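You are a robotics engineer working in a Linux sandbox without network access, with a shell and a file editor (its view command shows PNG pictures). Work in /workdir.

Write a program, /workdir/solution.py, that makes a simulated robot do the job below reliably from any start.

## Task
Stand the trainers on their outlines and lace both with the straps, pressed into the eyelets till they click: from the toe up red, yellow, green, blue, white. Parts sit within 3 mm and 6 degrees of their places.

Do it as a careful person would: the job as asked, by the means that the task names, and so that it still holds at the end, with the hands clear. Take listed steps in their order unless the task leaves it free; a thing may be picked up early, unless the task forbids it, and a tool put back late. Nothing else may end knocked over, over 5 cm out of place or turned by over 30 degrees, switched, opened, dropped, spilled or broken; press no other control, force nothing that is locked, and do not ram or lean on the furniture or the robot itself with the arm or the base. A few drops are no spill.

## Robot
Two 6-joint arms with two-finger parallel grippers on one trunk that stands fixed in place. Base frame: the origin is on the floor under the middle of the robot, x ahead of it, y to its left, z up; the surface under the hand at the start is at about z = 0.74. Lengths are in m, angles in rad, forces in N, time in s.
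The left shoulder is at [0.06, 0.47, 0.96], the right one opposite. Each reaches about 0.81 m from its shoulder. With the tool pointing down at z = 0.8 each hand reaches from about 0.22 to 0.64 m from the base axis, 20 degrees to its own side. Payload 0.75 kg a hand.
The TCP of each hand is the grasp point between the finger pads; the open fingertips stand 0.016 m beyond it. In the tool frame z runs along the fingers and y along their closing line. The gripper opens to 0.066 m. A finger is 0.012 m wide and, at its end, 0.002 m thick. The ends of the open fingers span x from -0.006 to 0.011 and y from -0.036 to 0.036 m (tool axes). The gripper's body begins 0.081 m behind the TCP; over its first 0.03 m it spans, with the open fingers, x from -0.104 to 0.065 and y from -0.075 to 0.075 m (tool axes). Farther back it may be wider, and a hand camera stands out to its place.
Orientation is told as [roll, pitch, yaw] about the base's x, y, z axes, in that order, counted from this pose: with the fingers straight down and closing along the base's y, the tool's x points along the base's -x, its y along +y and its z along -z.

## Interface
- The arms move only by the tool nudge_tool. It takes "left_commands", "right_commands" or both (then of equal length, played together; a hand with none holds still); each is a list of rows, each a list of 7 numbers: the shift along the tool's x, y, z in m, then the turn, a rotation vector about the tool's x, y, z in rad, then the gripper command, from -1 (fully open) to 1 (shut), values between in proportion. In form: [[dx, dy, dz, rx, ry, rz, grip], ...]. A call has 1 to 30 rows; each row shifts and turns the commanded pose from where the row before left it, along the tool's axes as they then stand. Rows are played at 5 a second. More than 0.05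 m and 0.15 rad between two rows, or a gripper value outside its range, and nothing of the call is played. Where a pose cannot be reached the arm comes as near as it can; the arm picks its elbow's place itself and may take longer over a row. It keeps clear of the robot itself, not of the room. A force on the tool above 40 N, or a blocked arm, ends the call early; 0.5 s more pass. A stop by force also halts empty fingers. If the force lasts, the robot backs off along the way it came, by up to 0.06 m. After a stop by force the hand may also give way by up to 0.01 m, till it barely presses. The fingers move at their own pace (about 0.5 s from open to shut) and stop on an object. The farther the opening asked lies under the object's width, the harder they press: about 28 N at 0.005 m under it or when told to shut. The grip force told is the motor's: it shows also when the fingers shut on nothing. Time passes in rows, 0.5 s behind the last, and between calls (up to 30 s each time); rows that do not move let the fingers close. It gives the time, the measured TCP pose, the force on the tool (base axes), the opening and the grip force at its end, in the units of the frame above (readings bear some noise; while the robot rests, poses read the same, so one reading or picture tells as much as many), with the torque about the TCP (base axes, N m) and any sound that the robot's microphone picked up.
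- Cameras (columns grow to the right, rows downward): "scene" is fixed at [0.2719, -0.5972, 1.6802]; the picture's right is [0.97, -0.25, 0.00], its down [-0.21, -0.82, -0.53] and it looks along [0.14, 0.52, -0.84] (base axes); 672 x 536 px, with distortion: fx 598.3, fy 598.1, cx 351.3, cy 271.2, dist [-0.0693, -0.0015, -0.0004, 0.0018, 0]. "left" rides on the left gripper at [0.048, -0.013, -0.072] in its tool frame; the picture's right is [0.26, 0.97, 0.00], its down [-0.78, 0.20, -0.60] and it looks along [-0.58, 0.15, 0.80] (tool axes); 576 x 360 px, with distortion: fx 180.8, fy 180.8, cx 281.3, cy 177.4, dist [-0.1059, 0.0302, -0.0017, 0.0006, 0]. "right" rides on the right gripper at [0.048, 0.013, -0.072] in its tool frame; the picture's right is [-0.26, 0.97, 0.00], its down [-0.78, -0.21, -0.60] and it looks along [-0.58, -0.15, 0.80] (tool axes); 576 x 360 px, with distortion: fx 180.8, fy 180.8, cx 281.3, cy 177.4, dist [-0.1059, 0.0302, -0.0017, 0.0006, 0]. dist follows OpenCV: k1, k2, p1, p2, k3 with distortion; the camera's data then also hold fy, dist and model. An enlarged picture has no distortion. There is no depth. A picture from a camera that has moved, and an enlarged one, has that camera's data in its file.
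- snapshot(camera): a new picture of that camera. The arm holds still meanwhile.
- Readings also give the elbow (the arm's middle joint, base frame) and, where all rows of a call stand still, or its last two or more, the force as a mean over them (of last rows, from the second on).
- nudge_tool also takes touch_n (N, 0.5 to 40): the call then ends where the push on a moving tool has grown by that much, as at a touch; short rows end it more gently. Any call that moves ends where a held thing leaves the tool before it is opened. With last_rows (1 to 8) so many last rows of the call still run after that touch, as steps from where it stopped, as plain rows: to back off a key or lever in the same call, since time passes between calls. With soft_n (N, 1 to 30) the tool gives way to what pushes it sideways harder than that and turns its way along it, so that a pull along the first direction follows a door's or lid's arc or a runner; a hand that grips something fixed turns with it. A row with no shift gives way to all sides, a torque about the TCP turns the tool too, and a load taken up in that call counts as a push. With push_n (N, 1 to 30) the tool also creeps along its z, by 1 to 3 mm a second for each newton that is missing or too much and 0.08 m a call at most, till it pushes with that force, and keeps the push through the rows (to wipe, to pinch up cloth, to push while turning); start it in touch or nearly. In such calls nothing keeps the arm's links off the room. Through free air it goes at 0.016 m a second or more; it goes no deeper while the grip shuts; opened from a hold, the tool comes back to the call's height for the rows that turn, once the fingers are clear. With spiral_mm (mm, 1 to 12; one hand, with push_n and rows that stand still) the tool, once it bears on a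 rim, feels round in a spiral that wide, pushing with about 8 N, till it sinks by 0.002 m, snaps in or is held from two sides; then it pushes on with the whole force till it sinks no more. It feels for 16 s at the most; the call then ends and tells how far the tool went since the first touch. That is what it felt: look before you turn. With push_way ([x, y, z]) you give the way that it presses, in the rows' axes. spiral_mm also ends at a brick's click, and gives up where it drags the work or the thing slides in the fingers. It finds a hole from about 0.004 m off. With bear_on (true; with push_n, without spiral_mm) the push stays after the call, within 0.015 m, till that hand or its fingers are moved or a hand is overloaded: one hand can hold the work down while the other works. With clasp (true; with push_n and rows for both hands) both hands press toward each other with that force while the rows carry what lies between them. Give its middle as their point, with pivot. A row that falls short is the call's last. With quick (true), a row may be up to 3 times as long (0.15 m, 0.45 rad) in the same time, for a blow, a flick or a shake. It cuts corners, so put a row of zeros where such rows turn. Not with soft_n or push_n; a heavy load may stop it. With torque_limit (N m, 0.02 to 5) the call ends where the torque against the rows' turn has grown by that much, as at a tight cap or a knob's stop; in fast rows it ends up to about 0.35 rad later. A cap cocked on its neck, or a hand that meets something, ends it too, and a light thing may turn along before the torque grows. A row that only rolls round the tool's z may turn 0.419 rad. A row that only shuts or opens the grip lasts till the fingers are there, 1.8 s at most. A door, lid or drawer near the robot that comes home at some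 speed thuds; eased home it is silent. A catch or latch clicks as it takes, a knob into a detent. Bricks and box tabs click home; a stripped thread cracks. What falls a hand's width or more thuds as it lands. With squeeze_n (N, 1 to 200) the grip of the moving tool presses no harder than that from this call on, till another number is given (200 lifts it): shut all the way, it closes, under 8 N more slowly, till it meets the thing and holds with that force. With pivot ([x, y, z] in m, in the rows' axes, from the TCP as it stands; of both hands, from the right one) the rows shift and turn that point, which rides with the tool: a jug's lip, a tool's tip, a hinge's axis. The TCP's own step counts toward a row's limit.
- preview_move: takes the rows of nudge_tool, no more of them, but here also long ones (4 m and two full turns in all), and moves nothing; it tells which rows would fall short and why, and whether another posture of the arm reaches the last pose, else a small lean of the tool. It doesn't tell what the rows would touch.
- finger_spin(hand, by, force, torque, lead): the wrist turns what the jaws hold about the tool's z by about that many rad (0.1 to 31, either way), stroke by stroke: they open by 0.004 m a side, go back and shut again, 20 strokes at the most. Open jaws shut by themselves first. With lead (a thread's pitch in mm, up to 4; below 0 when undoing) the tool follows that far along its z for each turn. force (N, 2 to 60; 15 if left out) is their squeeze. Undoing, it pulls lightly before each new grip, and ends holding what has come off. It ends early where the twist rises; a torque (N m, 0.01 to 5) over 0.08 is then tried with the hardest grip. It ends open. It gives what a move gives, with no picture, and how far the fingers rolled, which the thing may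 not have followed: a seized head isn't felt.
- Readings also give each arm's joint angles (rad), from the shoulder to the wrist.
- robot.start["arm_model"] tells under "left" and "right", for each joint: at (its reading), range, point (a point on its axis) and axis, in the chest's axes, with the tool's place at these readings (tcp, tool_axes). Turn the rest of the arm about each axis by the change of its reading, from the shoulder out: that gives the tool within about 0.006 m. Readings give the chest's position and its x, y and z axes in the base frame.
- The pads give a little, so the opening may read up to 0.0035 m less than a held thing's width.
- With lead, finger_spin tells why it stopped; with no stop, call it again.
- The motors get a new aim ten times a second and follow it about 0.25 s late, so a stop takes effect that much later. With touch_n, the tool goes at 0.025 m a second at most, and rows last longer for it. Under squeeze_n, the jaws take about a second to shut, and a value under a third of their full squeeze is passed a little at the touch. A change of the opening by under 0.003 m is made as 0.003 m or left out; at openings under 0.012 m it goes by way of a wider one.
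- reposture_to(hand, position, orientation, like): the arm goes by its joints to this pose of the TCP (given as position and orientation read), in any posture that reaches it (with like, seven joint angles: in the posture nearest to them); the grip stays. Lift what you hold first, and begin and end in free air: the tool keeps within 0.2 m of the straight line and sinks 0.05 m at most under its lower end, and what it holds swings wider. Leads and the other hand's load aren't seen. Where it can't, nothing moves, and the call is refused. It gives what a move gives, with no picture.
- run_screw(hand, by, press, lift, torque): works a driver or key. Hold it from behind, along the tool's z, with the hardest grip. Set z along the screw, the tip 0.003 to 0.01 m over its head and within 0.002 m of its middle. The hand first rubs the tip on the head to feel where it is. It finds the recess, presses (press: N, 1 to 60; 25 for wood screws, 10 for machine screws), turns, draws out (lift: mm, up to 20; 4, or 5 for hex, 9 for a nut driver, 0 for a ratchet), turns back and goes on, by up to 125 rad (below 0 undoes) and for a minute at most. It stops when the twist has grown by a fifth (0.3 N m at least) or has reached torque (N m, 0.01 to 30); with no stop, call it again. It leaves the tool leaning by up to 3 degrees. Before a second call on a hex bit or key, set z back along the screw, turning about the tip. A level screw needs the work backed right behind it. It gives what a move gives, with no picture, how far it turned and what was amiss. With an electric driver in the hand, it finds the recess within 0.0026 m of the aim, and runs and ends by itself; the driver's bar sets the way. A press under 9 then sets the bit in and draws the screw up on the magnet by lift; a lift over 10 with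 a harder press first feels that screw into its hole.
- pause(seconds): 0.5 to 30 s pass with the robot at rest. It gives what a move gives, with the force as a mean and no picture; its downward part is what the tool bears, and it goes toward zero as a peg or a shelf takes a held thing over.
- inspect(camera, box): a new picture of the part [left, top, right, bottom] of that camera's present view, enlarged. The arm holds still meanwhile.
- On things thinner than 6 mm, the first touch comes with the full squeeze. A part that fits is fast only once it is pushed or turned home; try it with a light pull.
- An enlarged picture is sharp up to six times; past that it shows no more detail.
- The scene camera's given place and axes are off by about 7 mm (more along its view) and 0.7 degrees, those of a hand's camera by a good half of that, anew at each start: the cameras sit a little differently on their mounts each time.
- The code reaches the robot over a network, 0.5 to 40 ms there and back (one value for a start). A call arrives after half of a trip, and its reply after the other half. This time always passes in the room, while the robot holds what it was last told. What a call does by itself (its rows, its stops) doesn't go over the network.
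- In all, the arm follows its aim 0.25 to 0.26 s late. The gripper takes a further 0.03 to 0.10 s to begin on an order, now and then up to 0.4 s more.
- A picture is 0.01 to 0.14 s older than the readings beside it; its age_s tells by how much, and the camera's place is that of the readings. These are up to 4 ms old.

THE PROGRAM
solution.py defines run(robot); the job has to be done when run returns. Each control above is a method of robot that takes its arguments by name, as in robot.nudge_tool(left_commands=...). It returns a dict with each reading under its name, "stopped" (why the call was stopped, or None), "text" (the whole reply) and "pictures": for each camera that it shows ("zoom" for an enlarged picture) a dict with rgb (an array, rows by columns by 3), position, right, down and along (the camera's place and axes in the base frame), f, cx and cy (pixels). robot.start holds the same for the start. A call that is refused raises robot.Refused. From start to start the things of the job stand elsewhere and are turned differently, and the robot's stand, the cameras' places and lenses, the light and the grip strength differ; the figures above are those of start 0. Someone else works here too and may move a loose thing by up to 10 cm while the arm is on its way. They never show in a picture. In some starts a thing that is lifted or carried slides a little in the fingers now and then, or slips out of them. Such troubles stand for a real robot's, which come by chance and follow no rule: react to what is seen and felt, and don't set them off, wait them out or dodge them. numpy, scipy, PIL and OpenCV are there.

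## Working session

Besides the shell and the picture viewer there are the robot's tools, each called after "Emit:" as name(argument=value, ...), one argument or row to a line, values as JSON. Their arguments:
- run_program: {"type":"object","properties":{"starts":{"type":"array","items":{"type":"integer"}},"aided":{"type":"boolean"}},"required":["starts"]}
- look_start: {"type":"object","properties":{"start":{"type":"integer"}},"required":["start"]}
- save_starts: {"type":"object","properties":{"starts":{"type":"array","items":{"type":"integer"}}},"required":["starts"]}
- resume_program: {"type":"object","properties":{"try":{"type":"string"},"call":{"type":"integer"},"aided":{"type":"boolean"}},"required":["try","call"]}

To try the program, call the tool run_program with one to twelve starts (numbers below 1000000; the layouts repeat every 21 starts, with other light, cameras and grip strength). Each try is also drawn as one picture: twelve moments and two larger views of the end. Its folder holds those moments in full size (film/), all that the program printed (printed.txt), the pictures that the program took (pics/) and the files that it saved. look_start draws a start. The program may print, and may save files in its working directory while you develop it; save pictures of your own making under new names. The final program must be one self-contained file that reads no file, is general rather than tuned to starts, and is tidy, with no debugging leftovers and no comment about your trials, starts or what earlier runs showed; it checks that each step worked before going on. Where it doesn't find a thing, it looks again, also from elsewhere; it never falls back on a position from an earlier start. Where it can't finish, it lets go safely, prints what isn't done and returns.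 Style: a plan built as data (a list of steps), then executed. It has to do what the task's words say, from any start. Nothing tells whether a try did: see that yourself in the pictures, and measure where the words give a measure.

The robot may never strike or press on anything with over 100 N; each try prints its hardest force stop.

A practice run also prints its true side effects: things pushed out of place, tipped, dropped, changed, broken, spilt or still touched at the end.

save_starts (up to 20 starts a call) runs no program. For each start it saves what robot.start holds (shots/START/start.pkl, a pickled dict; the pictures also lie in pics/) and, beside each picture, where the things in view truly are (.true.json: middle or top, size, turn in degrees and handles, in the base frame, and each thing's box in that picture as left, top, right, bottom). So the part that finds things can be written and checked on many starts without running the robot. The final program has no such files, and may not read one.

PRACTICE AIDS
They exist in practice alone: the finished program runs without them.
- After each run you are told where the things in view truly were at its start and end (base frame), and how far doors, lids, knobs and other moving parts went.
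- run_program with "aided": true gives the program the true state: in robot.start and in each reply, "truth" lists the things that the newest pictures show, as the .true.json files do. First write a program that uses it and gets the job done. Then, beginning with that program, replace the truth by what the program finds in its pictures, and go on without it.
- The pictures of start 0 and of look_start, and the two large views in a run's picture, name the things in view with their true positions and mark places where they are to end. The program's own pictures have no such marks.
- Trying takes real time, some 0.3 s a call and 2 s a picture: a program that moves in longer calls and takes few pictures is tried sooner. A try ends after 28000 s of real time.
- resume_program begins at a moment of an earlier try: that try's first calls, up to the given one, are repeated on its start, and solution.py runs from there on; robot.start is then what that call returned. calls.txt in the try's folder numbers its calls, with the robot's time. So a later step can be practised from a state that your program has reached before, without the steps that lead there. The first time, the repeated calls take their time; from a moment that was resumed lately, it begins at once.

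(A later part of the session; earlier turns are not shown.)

Emit:
run_program(
  starts=[1016,1017,1018,1019,1020,1021,1022,1023,1024,1025],
)

```text
start 1016: the program ran to its end; ended at 777 s after 704 calls; force stops 4, the hardest at 44 N; side effects: none; picture: runs/084_start1016/film.png
truly, at the start (base frame, m): washed left trainer middle [0.575, -0.244, 0.801], turned 93.0 degrees; washed right trainer middle [0.56, 0.186, 0.801], turned 90.0 degrees; red lace strap middle [0.716, -0.356, 0.744], turned 4.0 degrees; yellow lace strap middle [0.605, -0.363, 0.757], turned -90.0 degrees; green lace strap middle [0.445, -0.363, 0.757], turned -90.0 degrees; blue lace strap middle [0.294, -0.264, 0.744], turned 7.0 degrees; white lace strap middle [0.332, -0.173, 0.744], turned 120.0 degrees; red lace strap middle [0.302, 0.11, 0.744], turned -96.0 degrees; yellow lace strap middle [0.351, 0.099, 0.744], turned -88.0 degrees; blue lace strap middle [0.469, 0.275, 0.757], turned -172.0 degrees; white lace strap middle [0.326, 0.298, 0.744], turned 130.0 degrees; tongue of the washed left trainer middle [0.576, -0.246, 0.828], turned to -0.0 degrees (shut 0.0, open 50.0); tongue of the washed right trainer middle [0.562, 0.187, 0.828], turned to -0.0 degrees (shut 0.0, open 50.0); pleated air filter middle [0.435, -0.53, 0.75], turned -90.0 degrees; cartridge cap middle [0.6, -0.457, 0.753], turned -90.0 degrees; blue foam bottle middle [0.53, 0.415, 0.793], turned -90.0 degrees
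truly, at the end (base frame, m): washed left trainer middle [0.56, -0.097, 0.813], turned 89.0 degrees; washed right trainer middle [0.558, 0.037, 0.813], turned 91.0 degrees; red lace strap middle [0.526, -0.098, 0.836], turned 88.0 degrees; yellow lace strap middle [0.542, -0.099, 0.845], turned -93.0 degrees; green lace strap middle [0.558, -0.099, 0.854], turned -91.0 degrees; blue lace strap middle [0.574, -0.1, 0.863], turned 89.0 degrees; white lace strap middle [0.59, -0.1, 0.87], turned 89.0 degrees; red lace strap middle [0.524, 0.038, 0.836], turned 92.0 degrees; yellow lace strap middle [0.54, 0.039, 0.845], turned 91.0 degrees; green lace strap middle [0.556, 0.04, 0.854], turned 92.0 degrees; blue lace strap middle [0.572, 0.04, 0.863], turned -89.0 degrees; white lace strap middle [0.588, 0.04, 0.87], turned 92.0 degrees
truly, parts that move: tongue of the washed left trainer turns from 0 (shut) to 50 (open) degrees: -0 at the start, -0 to -0 on the way, -0 at the end; tongue of the washed right trainer turns from 0 (shut) to 50 (open) degrees: -0 at the start, -0 to -0 on the way, -0 at the end
Both trainers stand on their outlines and are laced.

start 1017: the program ran to its end; ended at 890 s after 902 calls; force stops 3, the hardest at 40 N; side effects: none; picture: runs/084_start1017/film.png
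truly, at the start (base frame, m): washed left trainer middle [0.578, -0.243, 0.801], turned 91.0 degrees; washed right trainer middle [0.484, 0.175, 0.801], turned 91.0 degrees; red lace strap middle [0.356, -0.37, 0.744], turned -39.0 degrees; yellow lace strap middle [0.605, -0.363, 0.757], turned -90.0 degrees; green lace strap middle [0.412, -0.403, 0.744], turned -94.0 degrees; blue lace strap middle [0.565, -0.363, 0.757], turned -90.0 degrees; white lace strap middle [0.323, -0.008, 0.744], turned 71.0 degrees; red lace strap middle [0.407, 0.289, 0.744], turned 72.0 degrees; yellow lace strap middle [0.527, 0.359, 0.744], turned -11.0 degrees; green lace strap middle [0.681, 0.212, 0.744], turned -147.0 degrees; blue lace strap middle [0.689, 0.295, 0.744], turned -137.0 degrees; white lace strap middle [0.302, 0.303, 0.744], turned 51.0 degrees; tongue of the washed right trainer middle [0.486, 0.176, 0.828], turned to -0.0 degrees (shut 0.0, open 50.0); tongue of the washed left trainer middle [0.58, -0.245, 0.828], turned to -0.0 degrees (shut 0.0, open 50.0); blue foam bottle middle [0.53, 0.415, 0.793], turned -90.0 degrees; pleated air filter middle [0.435, -0.53, 0.75], turned -90.0 degrees
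truly, at the end (base frame, m): washed left trainer middle [0.558, -0.098, 0.813], turned 90.0 degrees; washed right trainer middle [0.558, 0.038, 0.813], turned 91.0 degrees; red lace strap middle [0.524, -0.099, 0.836], turned 89.0 degrees; yellow lace strap middle [0.54, -0.099, 0.845], turned -91.0 degrees; green lace strap middle [0.556, -0.1, 0.854], turned 89.0 degrees; blue lace strap middle [0.572, -0.1, 0.863], turned -91.0 degrees; white lace strap middle [0.588, -0.1, 0.87], turned 90.0 degrees; red lace strap middle [0.524, 0.039, 0.836], turned 91.0 degrees; yellow lace strap middle [0.54, 0.04, 0.845], turned 91.0 degrees; green lace strap middle [0.556, 0.04, 0.854], turned 92.0 degrees; blue lace strap middle [0.572, 0.04, 0.863], turned 91.0 degrees; white lace strap middle [0.588, 0.04, 0.87], turned 91.0 degrees
truly, parts that move: tongue of the washed right trainer turns from 0 (shut) to 50 (open) degrees: -0 at the start, -0 to -0 on the way, -0 at the end; tongue of the washed left trainer turns from 0 (shut) to 50 (open) degrees: -0 at the start, -0 to -0 on the way, -0 at the end
Both trainers stand on their outlines and are laced.

start 1018: the program ran to its end; ended at 823 s after 789 calls; force stops 0; side effects: none; picture: runs/084_start1018/film.png
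truly, at the start (base frame, m): washed left trainer middle [0.601, -0.229, 0.801], turned 87.0 degrees; washed right trainer middle [0.564, 0.162, 0.801], turned 86.0 degrees; red lace strap middle [0.28, -0.135, 0.744], turned 88.0 degrees; yellow lace strap middle [0.281, -0.341, 0.744], turned -105.0 degrees; green lace strap middle [0.726, -0.369, 0.744], turned 77.0 degrees; blue lace strap middle [0.565, -0.363, 0.757], turned -90.0 degrees; white lace strap middle [0.485, -0.363, 0.757], turned -90.0 degrees; red lace strap middle [0.314, 0.329, 0.744], turned 154.0 degrees; yellow lace strap middle [0.284, 0.189, 0.744], turned 77.0 degrees; blue lace strap middle [0.351, 0.027, 0.744], turned -124.0 degrees; tongue of the washed left trainer middle [0.603, -0.231, 0.828], turned to -0.0 degrees (shut 0.0, open 50.0); pleated air filter middle [0.435, -0.53, 0.75], turned -90.0 degrees; cartridge cap middle [0.6, -0.457, 0.753], turned -90.0 degrees; tongue of the washed right trainer middle [0.566, 0.163, 0.828], turned to -0.0 degrees (shut 0.0, open 50.0); filter grille middle [0.518, -0.53, 0.747], turned -90.0 degrees; shoe nozzle middle [0.613, -0.534, 0.774], turned -110.0 degrees
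truly, at the end (base frame, m): washed left trainer middle [0.558, -0.098, 0.813], turned 89.0 degrees; washed right trainer middle [0.559, 0.038, 0.813], turned 90.0 degrees; red lace strap middle [0.524, -0.099, 0.836], turned 88.0 degrees; yellow lace strap middle [0.54, -0.1, 0.845], turned 88.0 degrees; green lace strap middle [0.556, -0.1, 0.854], turned 88.0 degrees; blue lace strap middle [0.572, -0.1, 0.863], turned -91.0 degrees; white lace strap middle [0.588, -0.1, 0.87], turned -90.0 degrees; red lace strap middle [0.525, 0.039, 0.836], turned 91.0 degrees; yellow lace strap middle [0.541, 0.039, 0.845], turned 91.0 degrees; green lace strap middle [0.557, 0.04, 0.854], turned 91.0 degrees; blue lace strap middle [0.573, 0.04, 0.863], turned 90.0 degrees; white lace strap middle [0.589, 0.04, 0.87], turned -89.0 degrees
truly, parts that move: tongue of the washed left trainer turns from 0 (shut) to 50 (open) degrees: -0 at the start, -0 to -0 on the way, -0 at the end; tongue of the washed right trainer turns from 0 (shut) to 50 (open) degrees: -0 at the start, -0 to -0 on the way, -0 at the end
Both trainers stand on their outlines and are laced.

start 1019: the program ran to its end; ended at 768 s after 764 calls; force stops 0; side effects: none; picture: runs/084_start1019/film.png
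truly, at the start (base frame, m): washed left trainer middle [0.554, -0.229, 0.801], turned 94.0 degrees; washed right trainer middle [0.573, 0.173, 0.801], turned 90.0 degrees; red lace strap middle [0.345, -0.16, 0.744], turned 77.0 degrees; yellow lace strap middle [0.353, -0.24, 0.744], turned -59.0 degrees; green lace strap middle [0.445, -0.363, 0.757], turned -90.0 degrees; blue lace strap middle [0.699, -0.344, 0.744], turned 26.0 degrees; white lace strap middle [0.285, -0.25, 0.744], turned 90.0 degrees; red lace strap middle [0.632, 0.397, 0.744], turned -28.0 degrees; yellow lace strap middle [0.3, 0.312, 0.744], turned -1.0 degrees; green lace strap middle [0.72, 0.305, 0.744], turned 90.0 degrees; blue lace strap middle [0.247, 0.183, 0.744], turned 60.0 degrees; white lace strap middle [0.525, 0.303, 0.757], turned -90.0 degrees; tongue of the washed left trainer middle [0.555, -0.231, 0.828], turned to -0.0 degrees (shut 0.0, open 50.0); tongue of the washed right trainer middle [0.575, 0.174, 0.828], turned to -0.0 degrees (shut 0.0, open 50.0)
truly, at the end (base frame, m): washed left trainer middle [0.558, -0.1, 0.813], turned 90.0 degrees; washed right trainer middle [0.558, 0.038, 0.813], turned 91.0 degrees; red lace strap middle [0.524, -0.101, 0.836], turned 89.0 degrees; yellow lace strap middle [0.54, -0.101, 0.845], turned 90.0 degrees; green lace strap middle [0.556, -0.102, 0.854], turned 89.0 degrees; blue lace strap middle [0.572, -0.102, 0.863], turned 90.0 degrees; white lace strap middle [0.588, -0.102, 0.87], turned 88.0 degrees; red lace strap middle [0.524, 0.04, 0.836], turned 92.0 degrees; yellow lace strap middle [0.54, 0.04, 0.845], turned 92.0 degrees; green lace strap middle [0.556, 0.041, 0.854], turned -89.0 degrees; blue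 lace strap middle [0.572, 0.041, 0.863], turned 91.0 degrees; white lace strap middle [0.588, 0.041, 0.87], turned 92.0 degrees
truly, parts that move: tongue of the washed left trainer turns from 0 (shut) to 50 (open) degrees: -0 at the start, -0 to -0 on the way, -0 at the end; tongue of the washed right trainer turns from 0 (shut) to 50 (open) degrees: -0 at the start, -0 to -0 on the way, -0 at the end
Both trainers stand on their outlines and are laced.

start 1020: the program ran to its end; ended at 1926 s after 2535 calls; force stops 2, the hardest at 40 N; side effects: none; picture: runs/084_start1020/film.png
truly, at the start (base frame, m): washed left trainer middle [0.445, -0.228, 0.801], turned 89.0 degrees; washed right trainer middle [0.596, 0.17, 0.801], turned 88.0 degrees; red lace strap middle [0.667, -0.348, 0.744], turned -110.0 degrees; yellow lace strap middle [0.328, -0.353, 0.744], turned 84.0 degrees; green lace strap middle [0.322, -0.022, 0.744], turned 117.0 degrees; blue lace strap middle [0.574, -0.32, 0.757], turned -23.0 degrees; white lace strap middle [0.681, -0.203, 0.744], turned -100.0 degrees; red lace strap middle [0.565, 0.303, 0.757], turned -90.0 degrees; yellow lace strap middle [0.697, 0.283, 0.744], turned 114.0 degrees; green lace strap middle [0.316, 0.133, 0.744], turned 74.0 degrees; blue lace strap middle [0.485, 0.303, 0.757], turned -90.0 degrees; white lace strap middle [0.602, 0.416, 0.744], turned 37.0 degrees; tongue of the washed left trainer middle [0.447, -0.23, 0.828], turned to -0.0 degrees (shut 0.0, open 50.0); tongue of the washed right trainer middle [0.597, 0.171, 0.828], turned to -0.0 degrees (shut 0.0, open 50.0); pleated air filter middle [0.435, -0.53, 0.75], turned -90.0 degrees; cartridge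 cap middle [0.6, -0.457, 0.753], turned -90.0 degrees
truly, at the end (base frame, m): washed left trainer middle [0.562, -0.099, 0.813], turned 91.0 degrees; washed right trainer middle [0.559, 0.039, 0.813], turned 90.0 degrees; red lace strap middle [0.483, -0.17, 0.765], turned 111.0 degrees; yellow lace strap middle [0.328, -0.353, 0.744], turned 84.0 degrees; green lace strap middle [0.322, -0.022, 0.744], turned 117.0 degrees; blue lace strap middle [0.574, -0.32, 0.757], turned -23.0 degrees; white lace strap middle [0.681, -0.203, 0.744], turned -100.0 degrees; red lace strap middle [0.525, 0.04, 0.836], turned 91.0 degrees; yellow lace strap middle [0.541, 0.041, 0.845], turned 91.0 degrees; green lace strap middle [0.557, 0.041, 0.854], turned 91.0 degrees; blue lace strap middle [0.573, 0.041, 0.863], turned 91.0 degrees; white lace strap middle [0.589, 0.041, 0.87], turned 91.0 degrees
truly, parts that move: tongue of the washed left trainer turns from 0 (shut) to 50 (open) degrees: -0 at the start, -0 to -0 on the way, -0 at the end; tongue of the washed right trainer turns from 0 (shut) to 50 (open) degrees: -0 at the start, -0 to -0 on the way, -0 at the end
Not done: lace left red - the red strap of the left trainer is not laced
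Not done: lace left yellow - an earlier step failed
Not done: lace left green - an earlier step failed
Not done: lace left blue - an earlier step failed
Not done: lace left white - an earlier step failed
Not done: inspect left - an earlier step failed

start 1021: the program ran to its end; ended at 814 s after 791 calls; force stops 2, the hardest at 40 N; side effects: none; picture: runs/084_start1021/film.png
truly, at the start (base frame, m): washed left trainer middle [0.49, -0.237, 0.801], turned 92.0 degrees; washed right trainer middle [0.577, 0.185, 0.801], turned 91.0 degrees; red lace strap middle [0.71, -0.379, 0.744], turned 106.0 degrees; yellow lace strap middle [0.694, -0.251, 0.744], turned 13.0 degrees; green lace strap middle [0.445, -0.363, 0.757], turned -90.0 degrees; blue lace strap middle [0.268, -0.323, 0.744], turned 149.0 degrees; white lace strap middle [0.363, -0.42, 0.744], turned -26.0 degrees; red lace strap middle [0.683, 0.286, 0.744], turned 17.0 degrees; yellow lace strap middle [0.34, 0.289, 0.744], turned -122.0 degrees; green lace strap middle [0.613, 0.414, 0.744], turned 143.0 degrees; blue lace strap middle [0.343, 0.122, 0.744], turned -135.0 degrees; white lace strap middle [0.5, 0.349, 0.755], turned -30.0 degrees; tongue of the washed left trainer middle [0.492, -0.239, 0.828], turned to -0.0 degrees (shut 0.0, open 50.0); tongue of the washed right trainer middle [0.579, 0.186, 0.828], turned to -0.0 degrees (shut 0.0, open 50.0); cartridge cap middle [0.6, -0.457, 0.753], turned -90.0 degrees; pleated air filter middle [0.435, -0.53, 0.75], turned -90.0 degrees
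truly, at the end (base frame, m): washed left trainer middle [0.558, -0.099, 0.813], turned 90.0 degrees; washed right trainer middle [0.559, 0.038, 0.813], turned 90.0 degrees; red lace strap middle [0.524, -0.101, 0.836], turned 90.0 degrees; yellow lace strap middle [0.54, -0.101, 0.845], turned 90.0 degrees; green lace strap middle [0.556, -0.101, 0.854], turned 90.0 degrees; blue lace strap middle [0.572, -0.101, 0.863], turned 90.0 degrees; white lace strap middle [0.588, -0.101, 0.87], turned 90.0 degrees; red lace strap middle [0.525, 0.04, 0.836], turned 91.0 degrees; yellow lace strap middle [0.541, 0.04, 0.845], turned 91.0 degrees; green lace strap middle [0.557, 0.041, 0.854], turned 90.0 degrees; blue lace strap middle [0.573, 0.041, 0.863], turned 90.0 degrees; white lace strap middle [0.589, 0.041, 0.87], turned -89.0 degrees
truly, parts that move: tongue of the washed left trainer turns from 0 (shut) to 50 (open) degrees: -0 at the start, -0 to -0 on the way, -0 at the end; tongue of the washed right trainer turns from 0 (shut) to 50 (open) degrees: -0 at the start, -0 to -0 on the way, -0 at the end
Both trainers stand on their outlines and are laced.

start 1022: the program ran to its end; ended at 818 s after 733 calls; force stops 6, the hardest at 40 N; side effects: none; picture: runs/084_start1022/film.png
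truly, at the start (base frame, m): washed left trainer middle [0.558, -0.249, 0.801], turned 88.0 degrees; washed right trainer middle [0.586, 0.19, 0.801], turned 91.0 degrees; red lace strap middle [0.525, -0.363, 0.757], turned -90.0 degrees; yellow lace strap middle [0.605, -0.363, 0.757], turned -90.0 degrees; green lace strap middle [0.487, -0.361, 0.758], turned 119.0 degrees; blue lace strap middle [0.69, -0.392, 0.744], turned 66.0 degrees; white lace strap middle [0.334, -0.233, 0.744], turned 56.0 degrees; yellow lace strap middle [0.268, 0.18, 0.744], turned 51.0 degrees; green lace strap middle [0.634, 0.395, 0.744], turned 1.0 degrees; blue lace strap middle [0.332, 0.034, 0.744], turned -90.0 degrees; white lace strap middle [0.525, 0.303, 0.757], turned -90.0 degrees; tongue of the washed right trainer middle [0.588, 0.191, 0.828], turned to -0.0 degrees (shut 0.0, open 50.0); tongue of the washed left trainer middle [0.56, -0.252, 0.828], turned to -0.0 degrees (shut 0.0, open 50.0); pleated air filter middle [0.435, -0.53, 0.75], turned -90.0 degrees
truly, at the end (base frame, m): washed left trainer middle [0.558, -0.098, 0.813], turned 90.0 degrees; washed right trainer middle [0.558, 0.036, 0.813], turned 90.0 degrees; red lace strap middle [0.524, -0.099, 0.836], turned -91.0 degrees; yellow lace strap middle [0.54, -0.1, 0.845], turned -90.0 degrees; green lace strap middle [0.556, -0.1, 0.854], turned 89.0 degrees; blue lace strap middle [0.572, -0.1, 0.863], turned 90.0 degrees; white lace strap middle [0.588, -0.1, 0.87], turned 90.0 degrees; red lace strap middle [0.524, 0.038, 0.836], turned 90.0 degrees; yellow lace strap middle [0.54, 0.038, 0.845], turned 91.0 degrees; green lace strap middle [0.556, 0.038, 0.854], turned 90.0 degrees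; blue lace strap middle [0.572, 0.038, 0.863], turned 90.0 degrees; white lace strap middle [0.588, 0.038, 0.87], turned 90.0 degrees
truly, parts that move: tongue of the washed right trainer turns from 0 (shut) to 50 (open) degrees: -0 at the start, -0 to -0 on the way, -0 at the end; tongue of the washed left trainer turns from 0 (shut) to 50 (open) degrees: -0 at the start, -0 to -0 on the way, -0 at the end
Both trainers stand on their outlines and are laced.

start 1023: the program ran to its end; ended at 608 s after 586 calls; force stops 1, the hardest at 40 N; side effects: none; picture: runs/084_start1023/film.png
truly, at the start (base frame, m): washed left trainer middle [0.577, -0.229, 0.801], turned 96.0 degrees; washed right trainer middle [0.562, 0.177, 0.801], turned 90.0 degrees; red lace strap middle [0.754, -0.36, 0.744], turned -131.0 degrees; yellow lace strap middle [0.637, -0.358, 0.744], turned -88.0 degrees; green lace strap middle [0.296, -0.241, 0.744], turned 141.0 degrees; blue lace strap middle [0.565, -0.363, 0.757], turned -90.0 degrees; white lace strap middle [0.485, -0.363, 0.757], turned -90.0 degrees; red lace strap middle [0.593, 0.357, 0.744], turned -173.0 degrees; yellow lace strap middle [0.281, 0.265, 0.744], turned -7.0 degrees; green lace strap middle [0.684, 0.317, 0.744], turned 132.0 degrees; blue lace strap middle [0.319, 0.008, 0.744], turned 13.0 degrees; white lace strap middle [0.296, 0.189, 0.744], turned 130.0 degrees; tongue of the washed right trainer middle [0.563, 0.179, 0.828], turned to -0.0 degrees (shut 0.0, open 50.0); tongue of the washed left trainer middle [0.579, -0.231, 0.828], turned to -0.0 degrees (shut 0.0, open 50.0); pleated air filter middle [0.435, -0.53, 0.75], turned -90.0 degrees; filter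 grille middle [0.518, -0.53, 0.747], turned -90.0 degrees
truly, at the end (base frame, m): washed left trainer middle [0.559, -0.096, 0.813], turned 90.0 degrees; washed right trainer middle [0.559, 0.037, 0.813], turned 91.0 degrees; red lace strap middle [0.525, -0.097, 0.836], turned 89.0 degrees; yellow lace strap middle [0.541, -0.098, 0.845], turned 89.0 degrees; green lace strap middle [0.557, -0.098, 0.854], turned 89.0 degrees; blue lace strap middle [0.573, -0.098, 0.863], turned -91.0 degrees; white lace strap middle [0.589, -0.098, 0.87], turned -91.0 degrees; red lace strap middle [0.525, 0.038, 0.836], turned 92.0 degrees; yellow lace strap middle [0.541, 0.039, 0.845], turned 91.0 degrees; green lace strap middle [0.557, 0.04, 0.854], turned 92.0 degrees; blue lace strap middle [0.573, 0.04, 0.863], turned 91.0 degrees; white lace strap middle [0.589, 0.04, 0.87], turned 92.0 degrees
truly, parts that move: tongue of the washed right trainer turns from 0 (shut) to 50 (open) degrees: -0 at the start, -0 to -0 on the way, -0 at the end; tongue of the washed left trainer turns from 0 (shut) to 50 (open) degrees: -0 at the start, -0 to -0 on the way, -0 at the end
Both trainers stand on their outlines and are laced.

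start 1024: the program ran to its end; ended at 730 s after 684 calls; force stops 2, the hardest at 40 N; side effects: none; picture: runs/084_start1024/film.png
truly, at the start (base frame, m): washed left trainer middle [0.595, -0.239, 0.801], turned 94.0 degrees; washed right trainer middle [0.583, 0.176, 0.801], turned 85.0 degrees; red lace strap middle [0.28, -0.306, 0.744], turned 11.0 degrees; yellow lace strap middle [0.378, -0.243, 0.744], turned 39.0 degrees; green lace strap middle [0.445, -0.363, 0.757], turned -90.0 degrees; blue lace strap middle [0.362, -0.411, 0.744], turned -86.0 degrees; white lace strap middle [0.689, -0.345, 0.744], turned -17.0 degrees; red lace strap middle [0.302, 0.028, 0.744], turned 139.0 degrees; yellow lace strap middle [0.646, 0.35, 0.744], turned -135.0 degrees; green lace strap middle [0.605, 0.303, 0.757], turned -90.0 degrees; blue lace strap middle [0.628, 0.431, 0.744], turned -36.0 degrees; white lace strap middle [0.382, 0.134, 0.744], turned -102.0 degrees; tongue of the washed right trainer middle [0.585, 0.177, 0.828], turned to -0.0 degrees (shut 0.0, open 50.0); tongue of the washed left trainer middle [0.597, -0.241, 0.828], turned to -0.0 degrees (shut 0.0, open 50.0); pleated air filter middle [0.435, -0.53, 0.75], turned -90.0 degrees; cartridge cap middle [0.6, -0.457, 0.753], turned -90.0 degrees
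truly, at the end (base frame, m): washed left trainer middle [0.559, -0.097, 0.813], turned 89.0 degrees; washed right trainer middle [0.559, 0.036, 0.813], turned 90.0 degrees; red lace strap middle [0.525, -0.098, 0.836], turned 89.0 degrees; yellow lace strap middle [0.541, -0.099, 0.845], turned 88.0 degrees; green lace strap middle [0.557, -0.099, 0.854], turned 89.0 degrees; blue lace strap middle [0.573, -0.099, 0.863], turned 89.0 degrees; white lace strap middle [0.589, -0.1, 0.87], turned 90.0 degrees; red lace strap middle [0.525, 0.038, 0.836], turned -89.0 degrees; yellow lace strap middle [0.541, 0.038, 0.845], turned 90.0 degrees; green lace strap middle [0.557, 0.039, 0.854], turned -89.0 degrees; blue lace strap middle [0.573, 0.039, 0.863], turned 91.0 degrees; white lace strap middle [0.589, 0.039, 0.87], turned 90.0 degrees
truly, parts that move: tongue of the washed right trainer turns from 0 (shut) to 50 (open) degrees: -0 at the start, -0 to -0 on the way, -0 at the end; tongue of the washed left trainer turns from 0 (shut) to 50 (open) degrees: -0 at the start, -0 to -0 on the way, -0 at the end
Both trainers stand on their outlines and are laced.

start 1025: the program ran to its end; ended at 779 s after 688 calls; force stops 1, the hardest at 40 N; side effects: none; picture: runs/084_start1025/film.png
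truly, at the start (base frame, m): washed left trainer middle [0.58, -0.241, 0.801], turned 89.0 degrees; washed right trainer middle [0.556, 0.181, 0.801], turned 91.0 degrees; red lace strap middle [0.337, -0.104, 0.744], turned 40.0 degrees; yellow lace strap middle [0.649, -0.339, 0.744], turned 59.0 degrees; green lace strap middle [0.439, -0.339, 0.757], turned 18.0 degrees; blue lace strap middle [0.565, -0.363, 0.757], turned -90.0 degrees; white lace strap middle [0.294, -0.277, 0.744], turned 144.0 degrees; red lace strap middle [0.322, 0.269, 0.744], turned -137.0 degrees; yellow lace strap middle [0.582, 0.427, 0.744], turned 94.0 degrees; green lace strap middle [0.605, 0.303, 0.757], turned -90.0 degrees; blue lace strap middle [0.324, 0.128, 0.744], turned 52.0 degrees; tongue of the washed left trainer middle [0.581, -0.243, 0.828], turned to -0.0 degrees (shut 0.0, open 50.0); tongue of the washed right trainer middle [0.557, 0.182, 0.828], turned to -0.0 degrees (shut 0.0, open 50.0); cartridge cap middle [0.6, -0.457, 0.753], turned -90.0 degrees; pleated air filter middle [0.435, -0.53, 0.75], turned -90.0 degrees; filter grille middle [0.518, -0.53, 0.747], turned -90.0 degrees
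truly, at the end (base frame, m): washed left trainer middle [0.558, -0.098, 0.813], turned 89.0 degrees; washed right trainer middle [0.558, 0.037, 0.813], turned 91.0 degrees; red lace strap middle [0.524, -0.099, 0.836], turned 88.0 degrees; yellow lace strap middle [0.54, -0.1, 0.845], turned 88.0 degrees; green lace strap middle [0.556, -0.1, 0.854], turned -92.0 degrees; blue lace strap middle [0.572, -0.101, 0.863], turned -92.0 degrees; white lace strap middle [0.588, -0.101, 0.87], turned 89.0 degrees; red lace strap middle [0.524, 0.038, 0.836], turned 91.0 degrees; yellow lace strap middle [0.54, 0.039, 0.845], turned 91.0 degrees; green lace strap middle [0.556, 0.039, 0.854], turned -89.0 degrees; blue lace strap middle [0.572, 0.039, 0.863], turned 91.0 degrees; white lace strap middle [0.588, 0.04, 0.87], turned 90.0 degrees
truly, parts that move: tongue of the washed left trainer turns from 0 (shut) to 50 (open) degrees: -0 at the start, -0 to -0 on the way, -0 at the end; tongue of the washed right trainer turns from 0 (shut) to 50 (open) degrees: -0 at the start, -0 to -0 on the way, -0 at the end
Both trainers stand on their outlines and are laced.
```

```bash
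cd /workdir
cat tmp/looks.py tmp/sheet.py; ls runs/084_start1020/pics | wc -l; sed -n '100,135p' runs/084_start1020/calls.txt | tr '\n' ';'
```

```text
import json,glob,sys,numpy as np
run=sys.argv[1]; a,b=map(float,sys.argv[2:4]); step=float(sys.argv[4])
ts=[float(l.split()[1]) for l in open(f'/workdir/runs/{run}/calls.txt') if l.strip().endswith('inspect')]
fs=sorted(glob.glob(f'/workdir/runs/{run}/pics/*_zoom.json'),key=lambda f:int(f.split('/')[-1].split('_')[0]))
print(len(ts),len(fs)); last=-99; out=[]
for t,f in zip(ts,fs):
    if a<t<b and t-last>=step:
        d=json.load(open(f)); last=t; p=np.array(d['position'])
        R=np.c_[d['right'],d['down'],d['along']]; w=288 if p[2]<1.3 else 336; ray=R@[(w-d['cx'])/d['f'],(180-d['cy'])/d['f'],1]; h=0.85 if 0.42<p[0]<0.6 and abs(p[1]+.03)<.13 else 0.745; q=p+ray*(h-p[2])/ray[2]
        out.append(f"{t:.0f}s#{f.split('/')[-1].split('_')[0]} "+('scene' if p[2]>1.3 else f'({q[0]:.2f},{q[1]:.2f})'))
print('; '.join(out))
import sys,glob,cv2,numpy as np
run=sys.argv[1]; a,b=map(int,sys.argv[2:4]); cols=int(sys.argv[4]) if len(sys.argv)>4 else 5
fs=sorted(glob.glob(f'/workdir/runs/{run}/pics/*_zoom.png'),key=lambda f:int(f.split('/')[-1].split('_')[0]))
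ims=[]
for f in fs:
    n=int(f.split('/')[-1].split('_')[0])
    if a<=n<=b:
        im=cv2.resize(cv2.imread(f),(288,180),interpolation=cv2.INTER_AREA); cv2.putText(im,str(n),(3,14),0,.5,(0,255,255)); ims.append(im)
ims+=[0*ims[0]]*(-len(ims)%cols)
cv2.imwrite('/workdir/tmp/m.png',np.vstack([np.hstack(ims[i:i+cols]) for i in range(0,len(ims),cols)]))
2768
100 82.1 s nudge_tool;101 82.2 s inspect;102 83.2 s nudge_tool;103 83.2 s inspect;104 86.0 s nudge_tool;105 86.0 s inspect;106 86.8 s nudge_tool;107 87.8 s nudge_tool;108 89.1 s nudge_tool;109 89.2 s preview_move;110 90.9 s nudge_tool;111 91.0 s inspect;112 91.1 s inspect;113 92.9 s nudge_tool;114 93.0 s inspect;115 93.9 s nudge_tool;116 94.0 s inspect;117 95.0 s nudge_tool;118 95.0 s inspect;119 96.8 s nudge_tool;120 97.8 s nudge_tool;121 97.8 s inspect;122 99.4 s nudge_tool;123 99.4 s inspect;124 101.0 s nudge_tool;125 101.0 s inspect;126 102.0 s nudge_tool;127 102.1 s inspect;128 103.1 s nudge_tool;129 103.1 s inspect;130 104.1 s nudge_tool;131 104.1 s inspect;132 105.3 s nudge_tool;133 105.3 s inspect;134 106.5 s nudge_tool;135 106.6 s inspect;
```

View /workdir/runs/084_start1020/film.png

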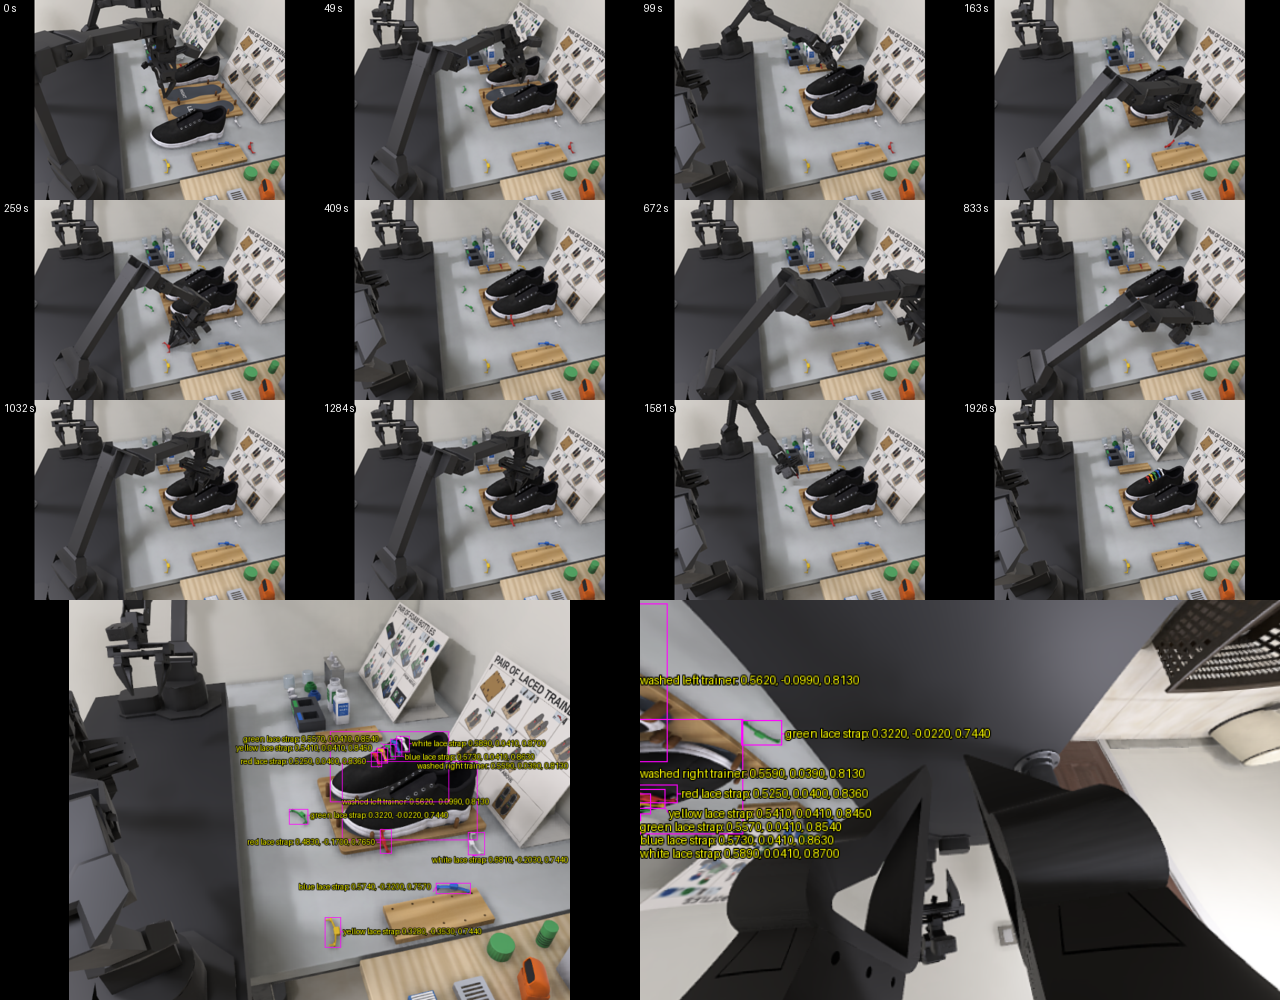

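```bash
cd /workdir; python3 tmp/looks.py 084_start1020 150 520 4; grep -c . runs/084_start1020/calls.txt; head -c 600 runs/084_start1020/printed.txt
```

```text
1381 1381
155s#205 scene; 160s#216 (0.51,-0.29); 165s#225 (0.51,-0.30); 169s#229 (0.52,-0.31); 175s#234 (0.36,-0.24); 184s#241 (0.55,-0.09); 188s#250 (0.32,-0.21); 195s#260 (0.34,-0.21); 206s#266 (0.42,-0.25); 220s#276 (0.41,-0.23); 227s#283 (0.40,-0.23); 232s#289 (0.37,-0.32); 239s#297 (0.37,-0.35); 244s#301 (0.33,-0.28); 254s#309 (0.34,-0.27); 261s#318 (0.34,-0.27); 267s#320 (0.77,-0.15); 272s#328 (0.48,-0.09); 277s#335 (0.47,-0.09); 283s#341 (0.51,-0.10); 290s#352 (0.51,-0.10); 300s#366 (0.51,-0.10); 308s#374 (0.52,-0.10); 324s#386 (0.51,-0.10); 328s#394 (0.56,-0.06); 340s#408 (0.51,-0.10); 344s#419 (0.47,-0.16); 348s#421 scene; 354s#432 (0.47,-0.15); 359s#445 (0.64,-0.44); 368s#460 (0.49,-0.17); 374s#463 (0.48,-0.16); 379s#467 scene; 384s#479 (0.47,-0.15); 390s#492 (0.64,-0.44); 399s#506 (0.50,-0.15); 404s#509 (0.48,-0.16); 409s#514 scene; 415s#525 (0.47,-0.15); 420s#538 (0.64,-0.44); 424s#548 (0.48,-0.15); 431s#552 (0.47,-0.15); 437s#556 (0.48,-0.16); 442s#560 scene; 448s#571 (0.47,-0.15); 453s#584 (0.64,-0.44); 462s#599 (0.49,-0.17); 468s#602 (0.48,-0.16); 473s#606 scene; 478s#617 (0.47,-0.15); 484s#630 (0.64,-0.44); 492s#645 (0.50,-0.16); 497s#648 (0.48,-0.16); 503s#652 scene; 508s#663 (0.47,-0.15); 512s#673 (0.68,-0.27); 517s#686 (0.48,-0.26)
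2535
Not done: lace left red - the red strap of the left trainer is not laced
Not done: lace left yellow - an earlier step failed
Not done: lace left green - an earlier step failed
Not done: lace left blue - an earlier step failed
Not done: lace left white - an earlier step failed
Not done: inspect left - an earlier step failed
```

```bash
cd /workdir; python3 tmp/sheet.py 084_start1020 326 420 7; python3 - <<'E'
import re
L=[l.split() for l in open('/workdir/runs/084_start1020/calls.txt')]
print(' '.join(f"{l[0]}:{l[1]}{l[3][0]}" for l in L if 266<float(l[1])<347))
E
```

```text
287:266.6n 288:266.6i 289:268.2n 290:268.2i 291:269.4n 292:269.5i 293:270.5n 294:270.5i 295:272.3n 296:272.4i 297:273.6n 298:274.5n 299:275.9n 300:275.9i 301:276.9n 302:277.0i 303:277.8n 304:278.7n 305:280.3n 306:280.3p 307:283.1n 308:283.1i 309:283.2p 310:284.2n 311:284.2i 312:284.3p 313:286.5n 314:286.5i 315:286.9i 316:287.1p 317:289.6n 318:289.7i 319:290.7n 320:290.7i 321:291.7n 322:291.8i 323:292.8n 324:292.8i 325:294.4n 326:295.4n 327:296.1n 328:297.1n 329:298.6n 330:298.7p 331:300.1n 332:300.2i 333:300.3p 334:302.2n 335:302.3i 336:302.7i 337:302.9p 338:308.4n 339:308.5i 340:309.7n 341:309.7i 342:310.7n 343:310.8i 344:312.8n 345:313.7n 346:314.5n 347:315.4n 348:317.0n 349:317.0p 350:323.6n 351:323.6i 352:323.7p 353:325.5n 354:325.5i 355:325.9i 356:326.1p 357:328.2n 358:328.3i 359:329.3n 360:329.3i 361:330.3n 362:330.4i 363:331.4n 364:331.4i 365:333.0n 366:334.0n 367:334.7n 368:335.7n 369:337.2n 370:337.3p 371:339.4n 372:339.5i 373:339.6p 374:341.7n 375:341.8i 376:341.8i 377:342.1i 378:342.2p 379:343.3n 380:343.4i 381:343.4i 382:343.5i
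```

View /workdir/tmp/m.png

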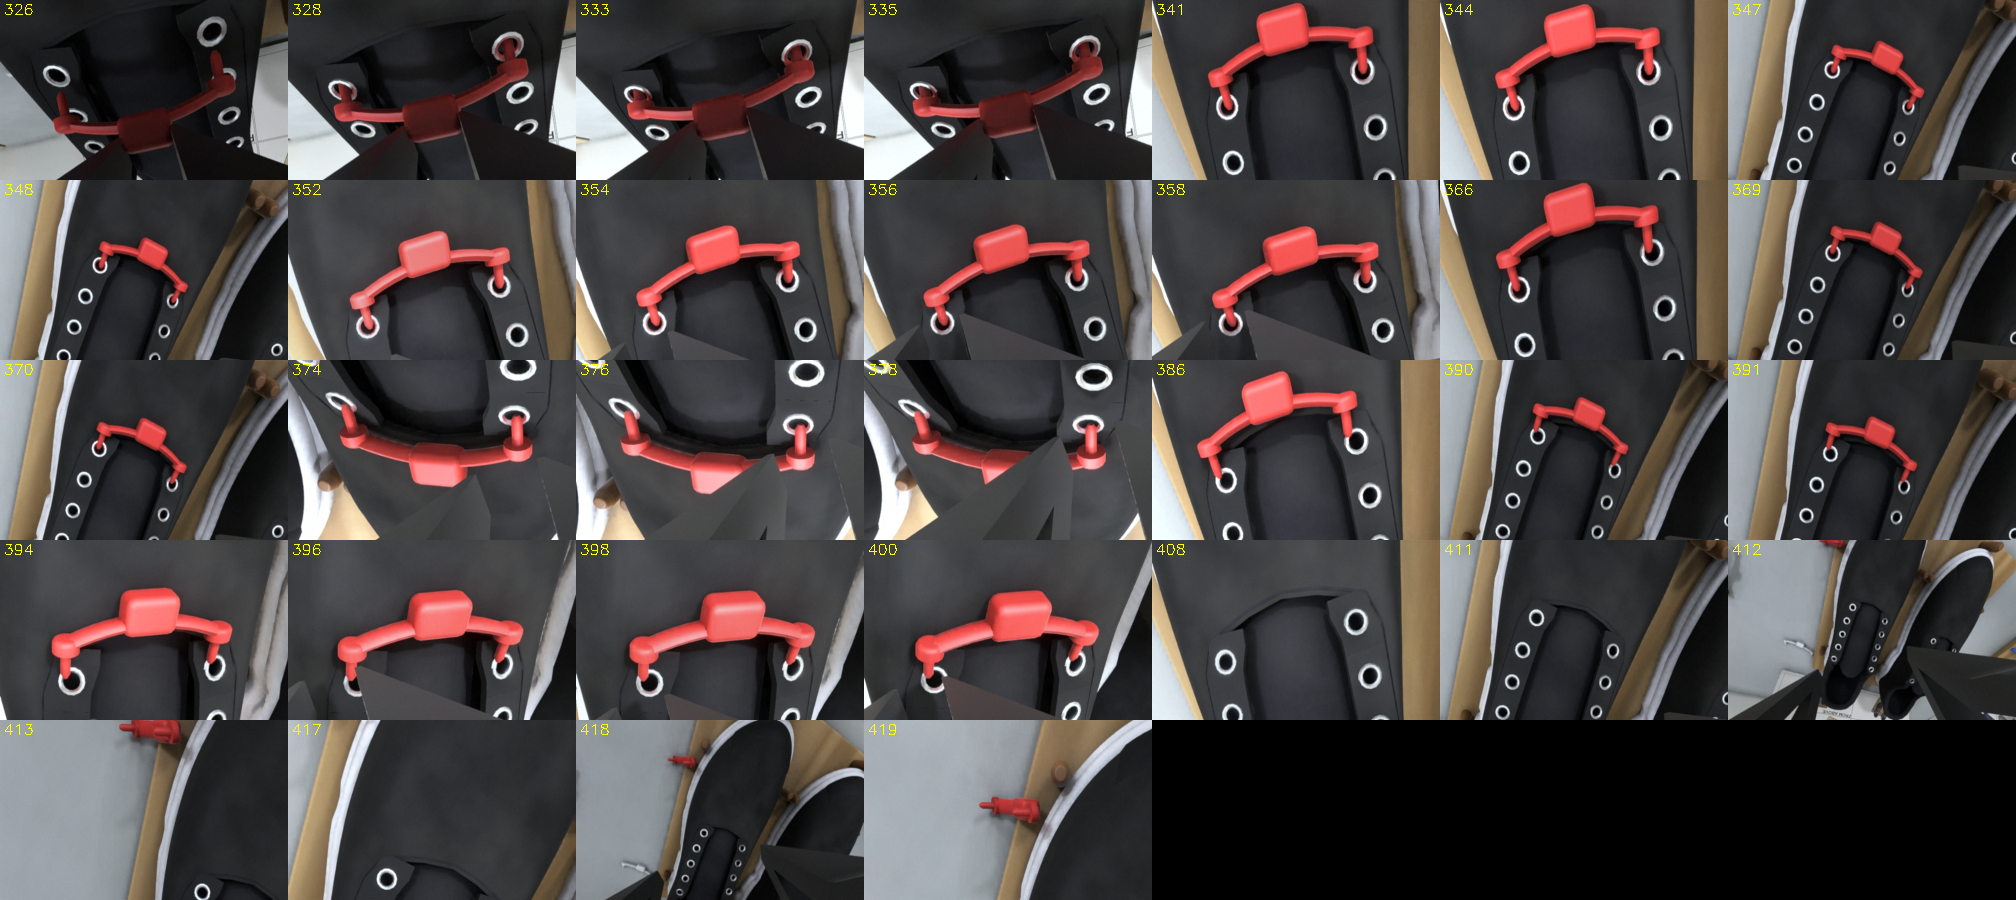

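```bash
cd /workdir; ls tmp/*.py tmp/*.sh | tr '\n' ' '; ls runs | cut -d_ -f1 | sort | uniq -c | tail -32 | tr '\n' ' '; df -h /workdir | tail -1
```

```text
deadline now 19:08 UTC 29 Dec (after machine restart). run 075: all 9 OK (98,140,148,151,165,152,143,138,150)
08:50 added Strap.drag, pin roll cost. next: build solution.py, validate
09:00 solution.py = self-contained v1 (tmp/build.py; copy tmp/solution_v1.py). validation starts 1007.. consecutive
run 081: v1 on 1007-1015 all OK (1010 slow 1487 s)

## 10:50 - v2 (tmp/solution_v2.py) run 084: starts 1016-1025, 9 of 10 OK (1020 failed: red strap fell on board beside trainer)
tmp/an57.py tmp/ba2.py tmp/bench.py tmp/bench2.py tmp/bench3.py tmp/bench4.py tmp/bench5.py tmp/benchh.py tmp/board.py tmp/board2.py tmp/body.py tmp/build.py tmp/built.py tmp/calls.py tmp/carve.py tmp/choose.py tmp/choose2.py tmp/choose3.py tmp/choose4.py tmp/crop.py tmp/d2.py tmp/dbg1.py tmp/dry.py tmp/ed1.py tmp/ed2.py tmp/ed3.py tmp/edit1.py tmp/edit2.py tmp/ev2.py tmp/ev3.py tmp/ev4.py tmp/ev5.py tmp/evalfit.py tmp/f1.py tmp/f2.py tmp/f3.py tmp/f4.py tmp/fl.py tmp/gbench.py tmp/gmulti.py tmp/grab.py tmp/gstat.py tmp/gview.py tmp/holds.py tmp/home.py tmp/k.py tmp/lead.py tmp/lg.sh tmp/log.sh tmp/looks.py tmp/mem.py tmp/mont.py tmp/mount.py tmp/odd.sh tmp/p1.py tmp/p2.py tmp/plan.py tmp/pops.py tmp/pops2.py tmp/press_stats.py tmp/prev.py tmp/pull.py tmp/pull2.py tmp/q.py tmp/r1.py tmp/r2.py tmp/r3.py tmp/r4.py tmp/r5.py tmp/rank.py tmp/replay.py tmp/rj.py tmp/rp1.py tmp/sheet.py tmp/slips.py tmp/smoke.py tmp/snaps.py tmp/snaps2.py tmp/solution_v1.py tmp/solution_v2.py tmp/sp.py tmp/spot1.py tmp/spot2.py tmp/spot3.py tmp/spot4.py tmp/stand.py tmp/sum.sh tmp/survey.py tmp/t.py tmp/t152.py tmp/target.py tmp/variant.py tmp/wide.py tmp/x.sh       1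 053       1 054       1 055       1 056       8 057       8 058       8 059       9 060       1 061       9 062       1 063       1 064       1 065       1 066       1 067       1 068       1 069       1 070       1 071       9 072       9 073       9 074       9 075       1 076       1 077       1 078       1 079       1 080       9 081       1 082       9 083      10 084 /dev/vda        252G   26G   57G  31% /
```

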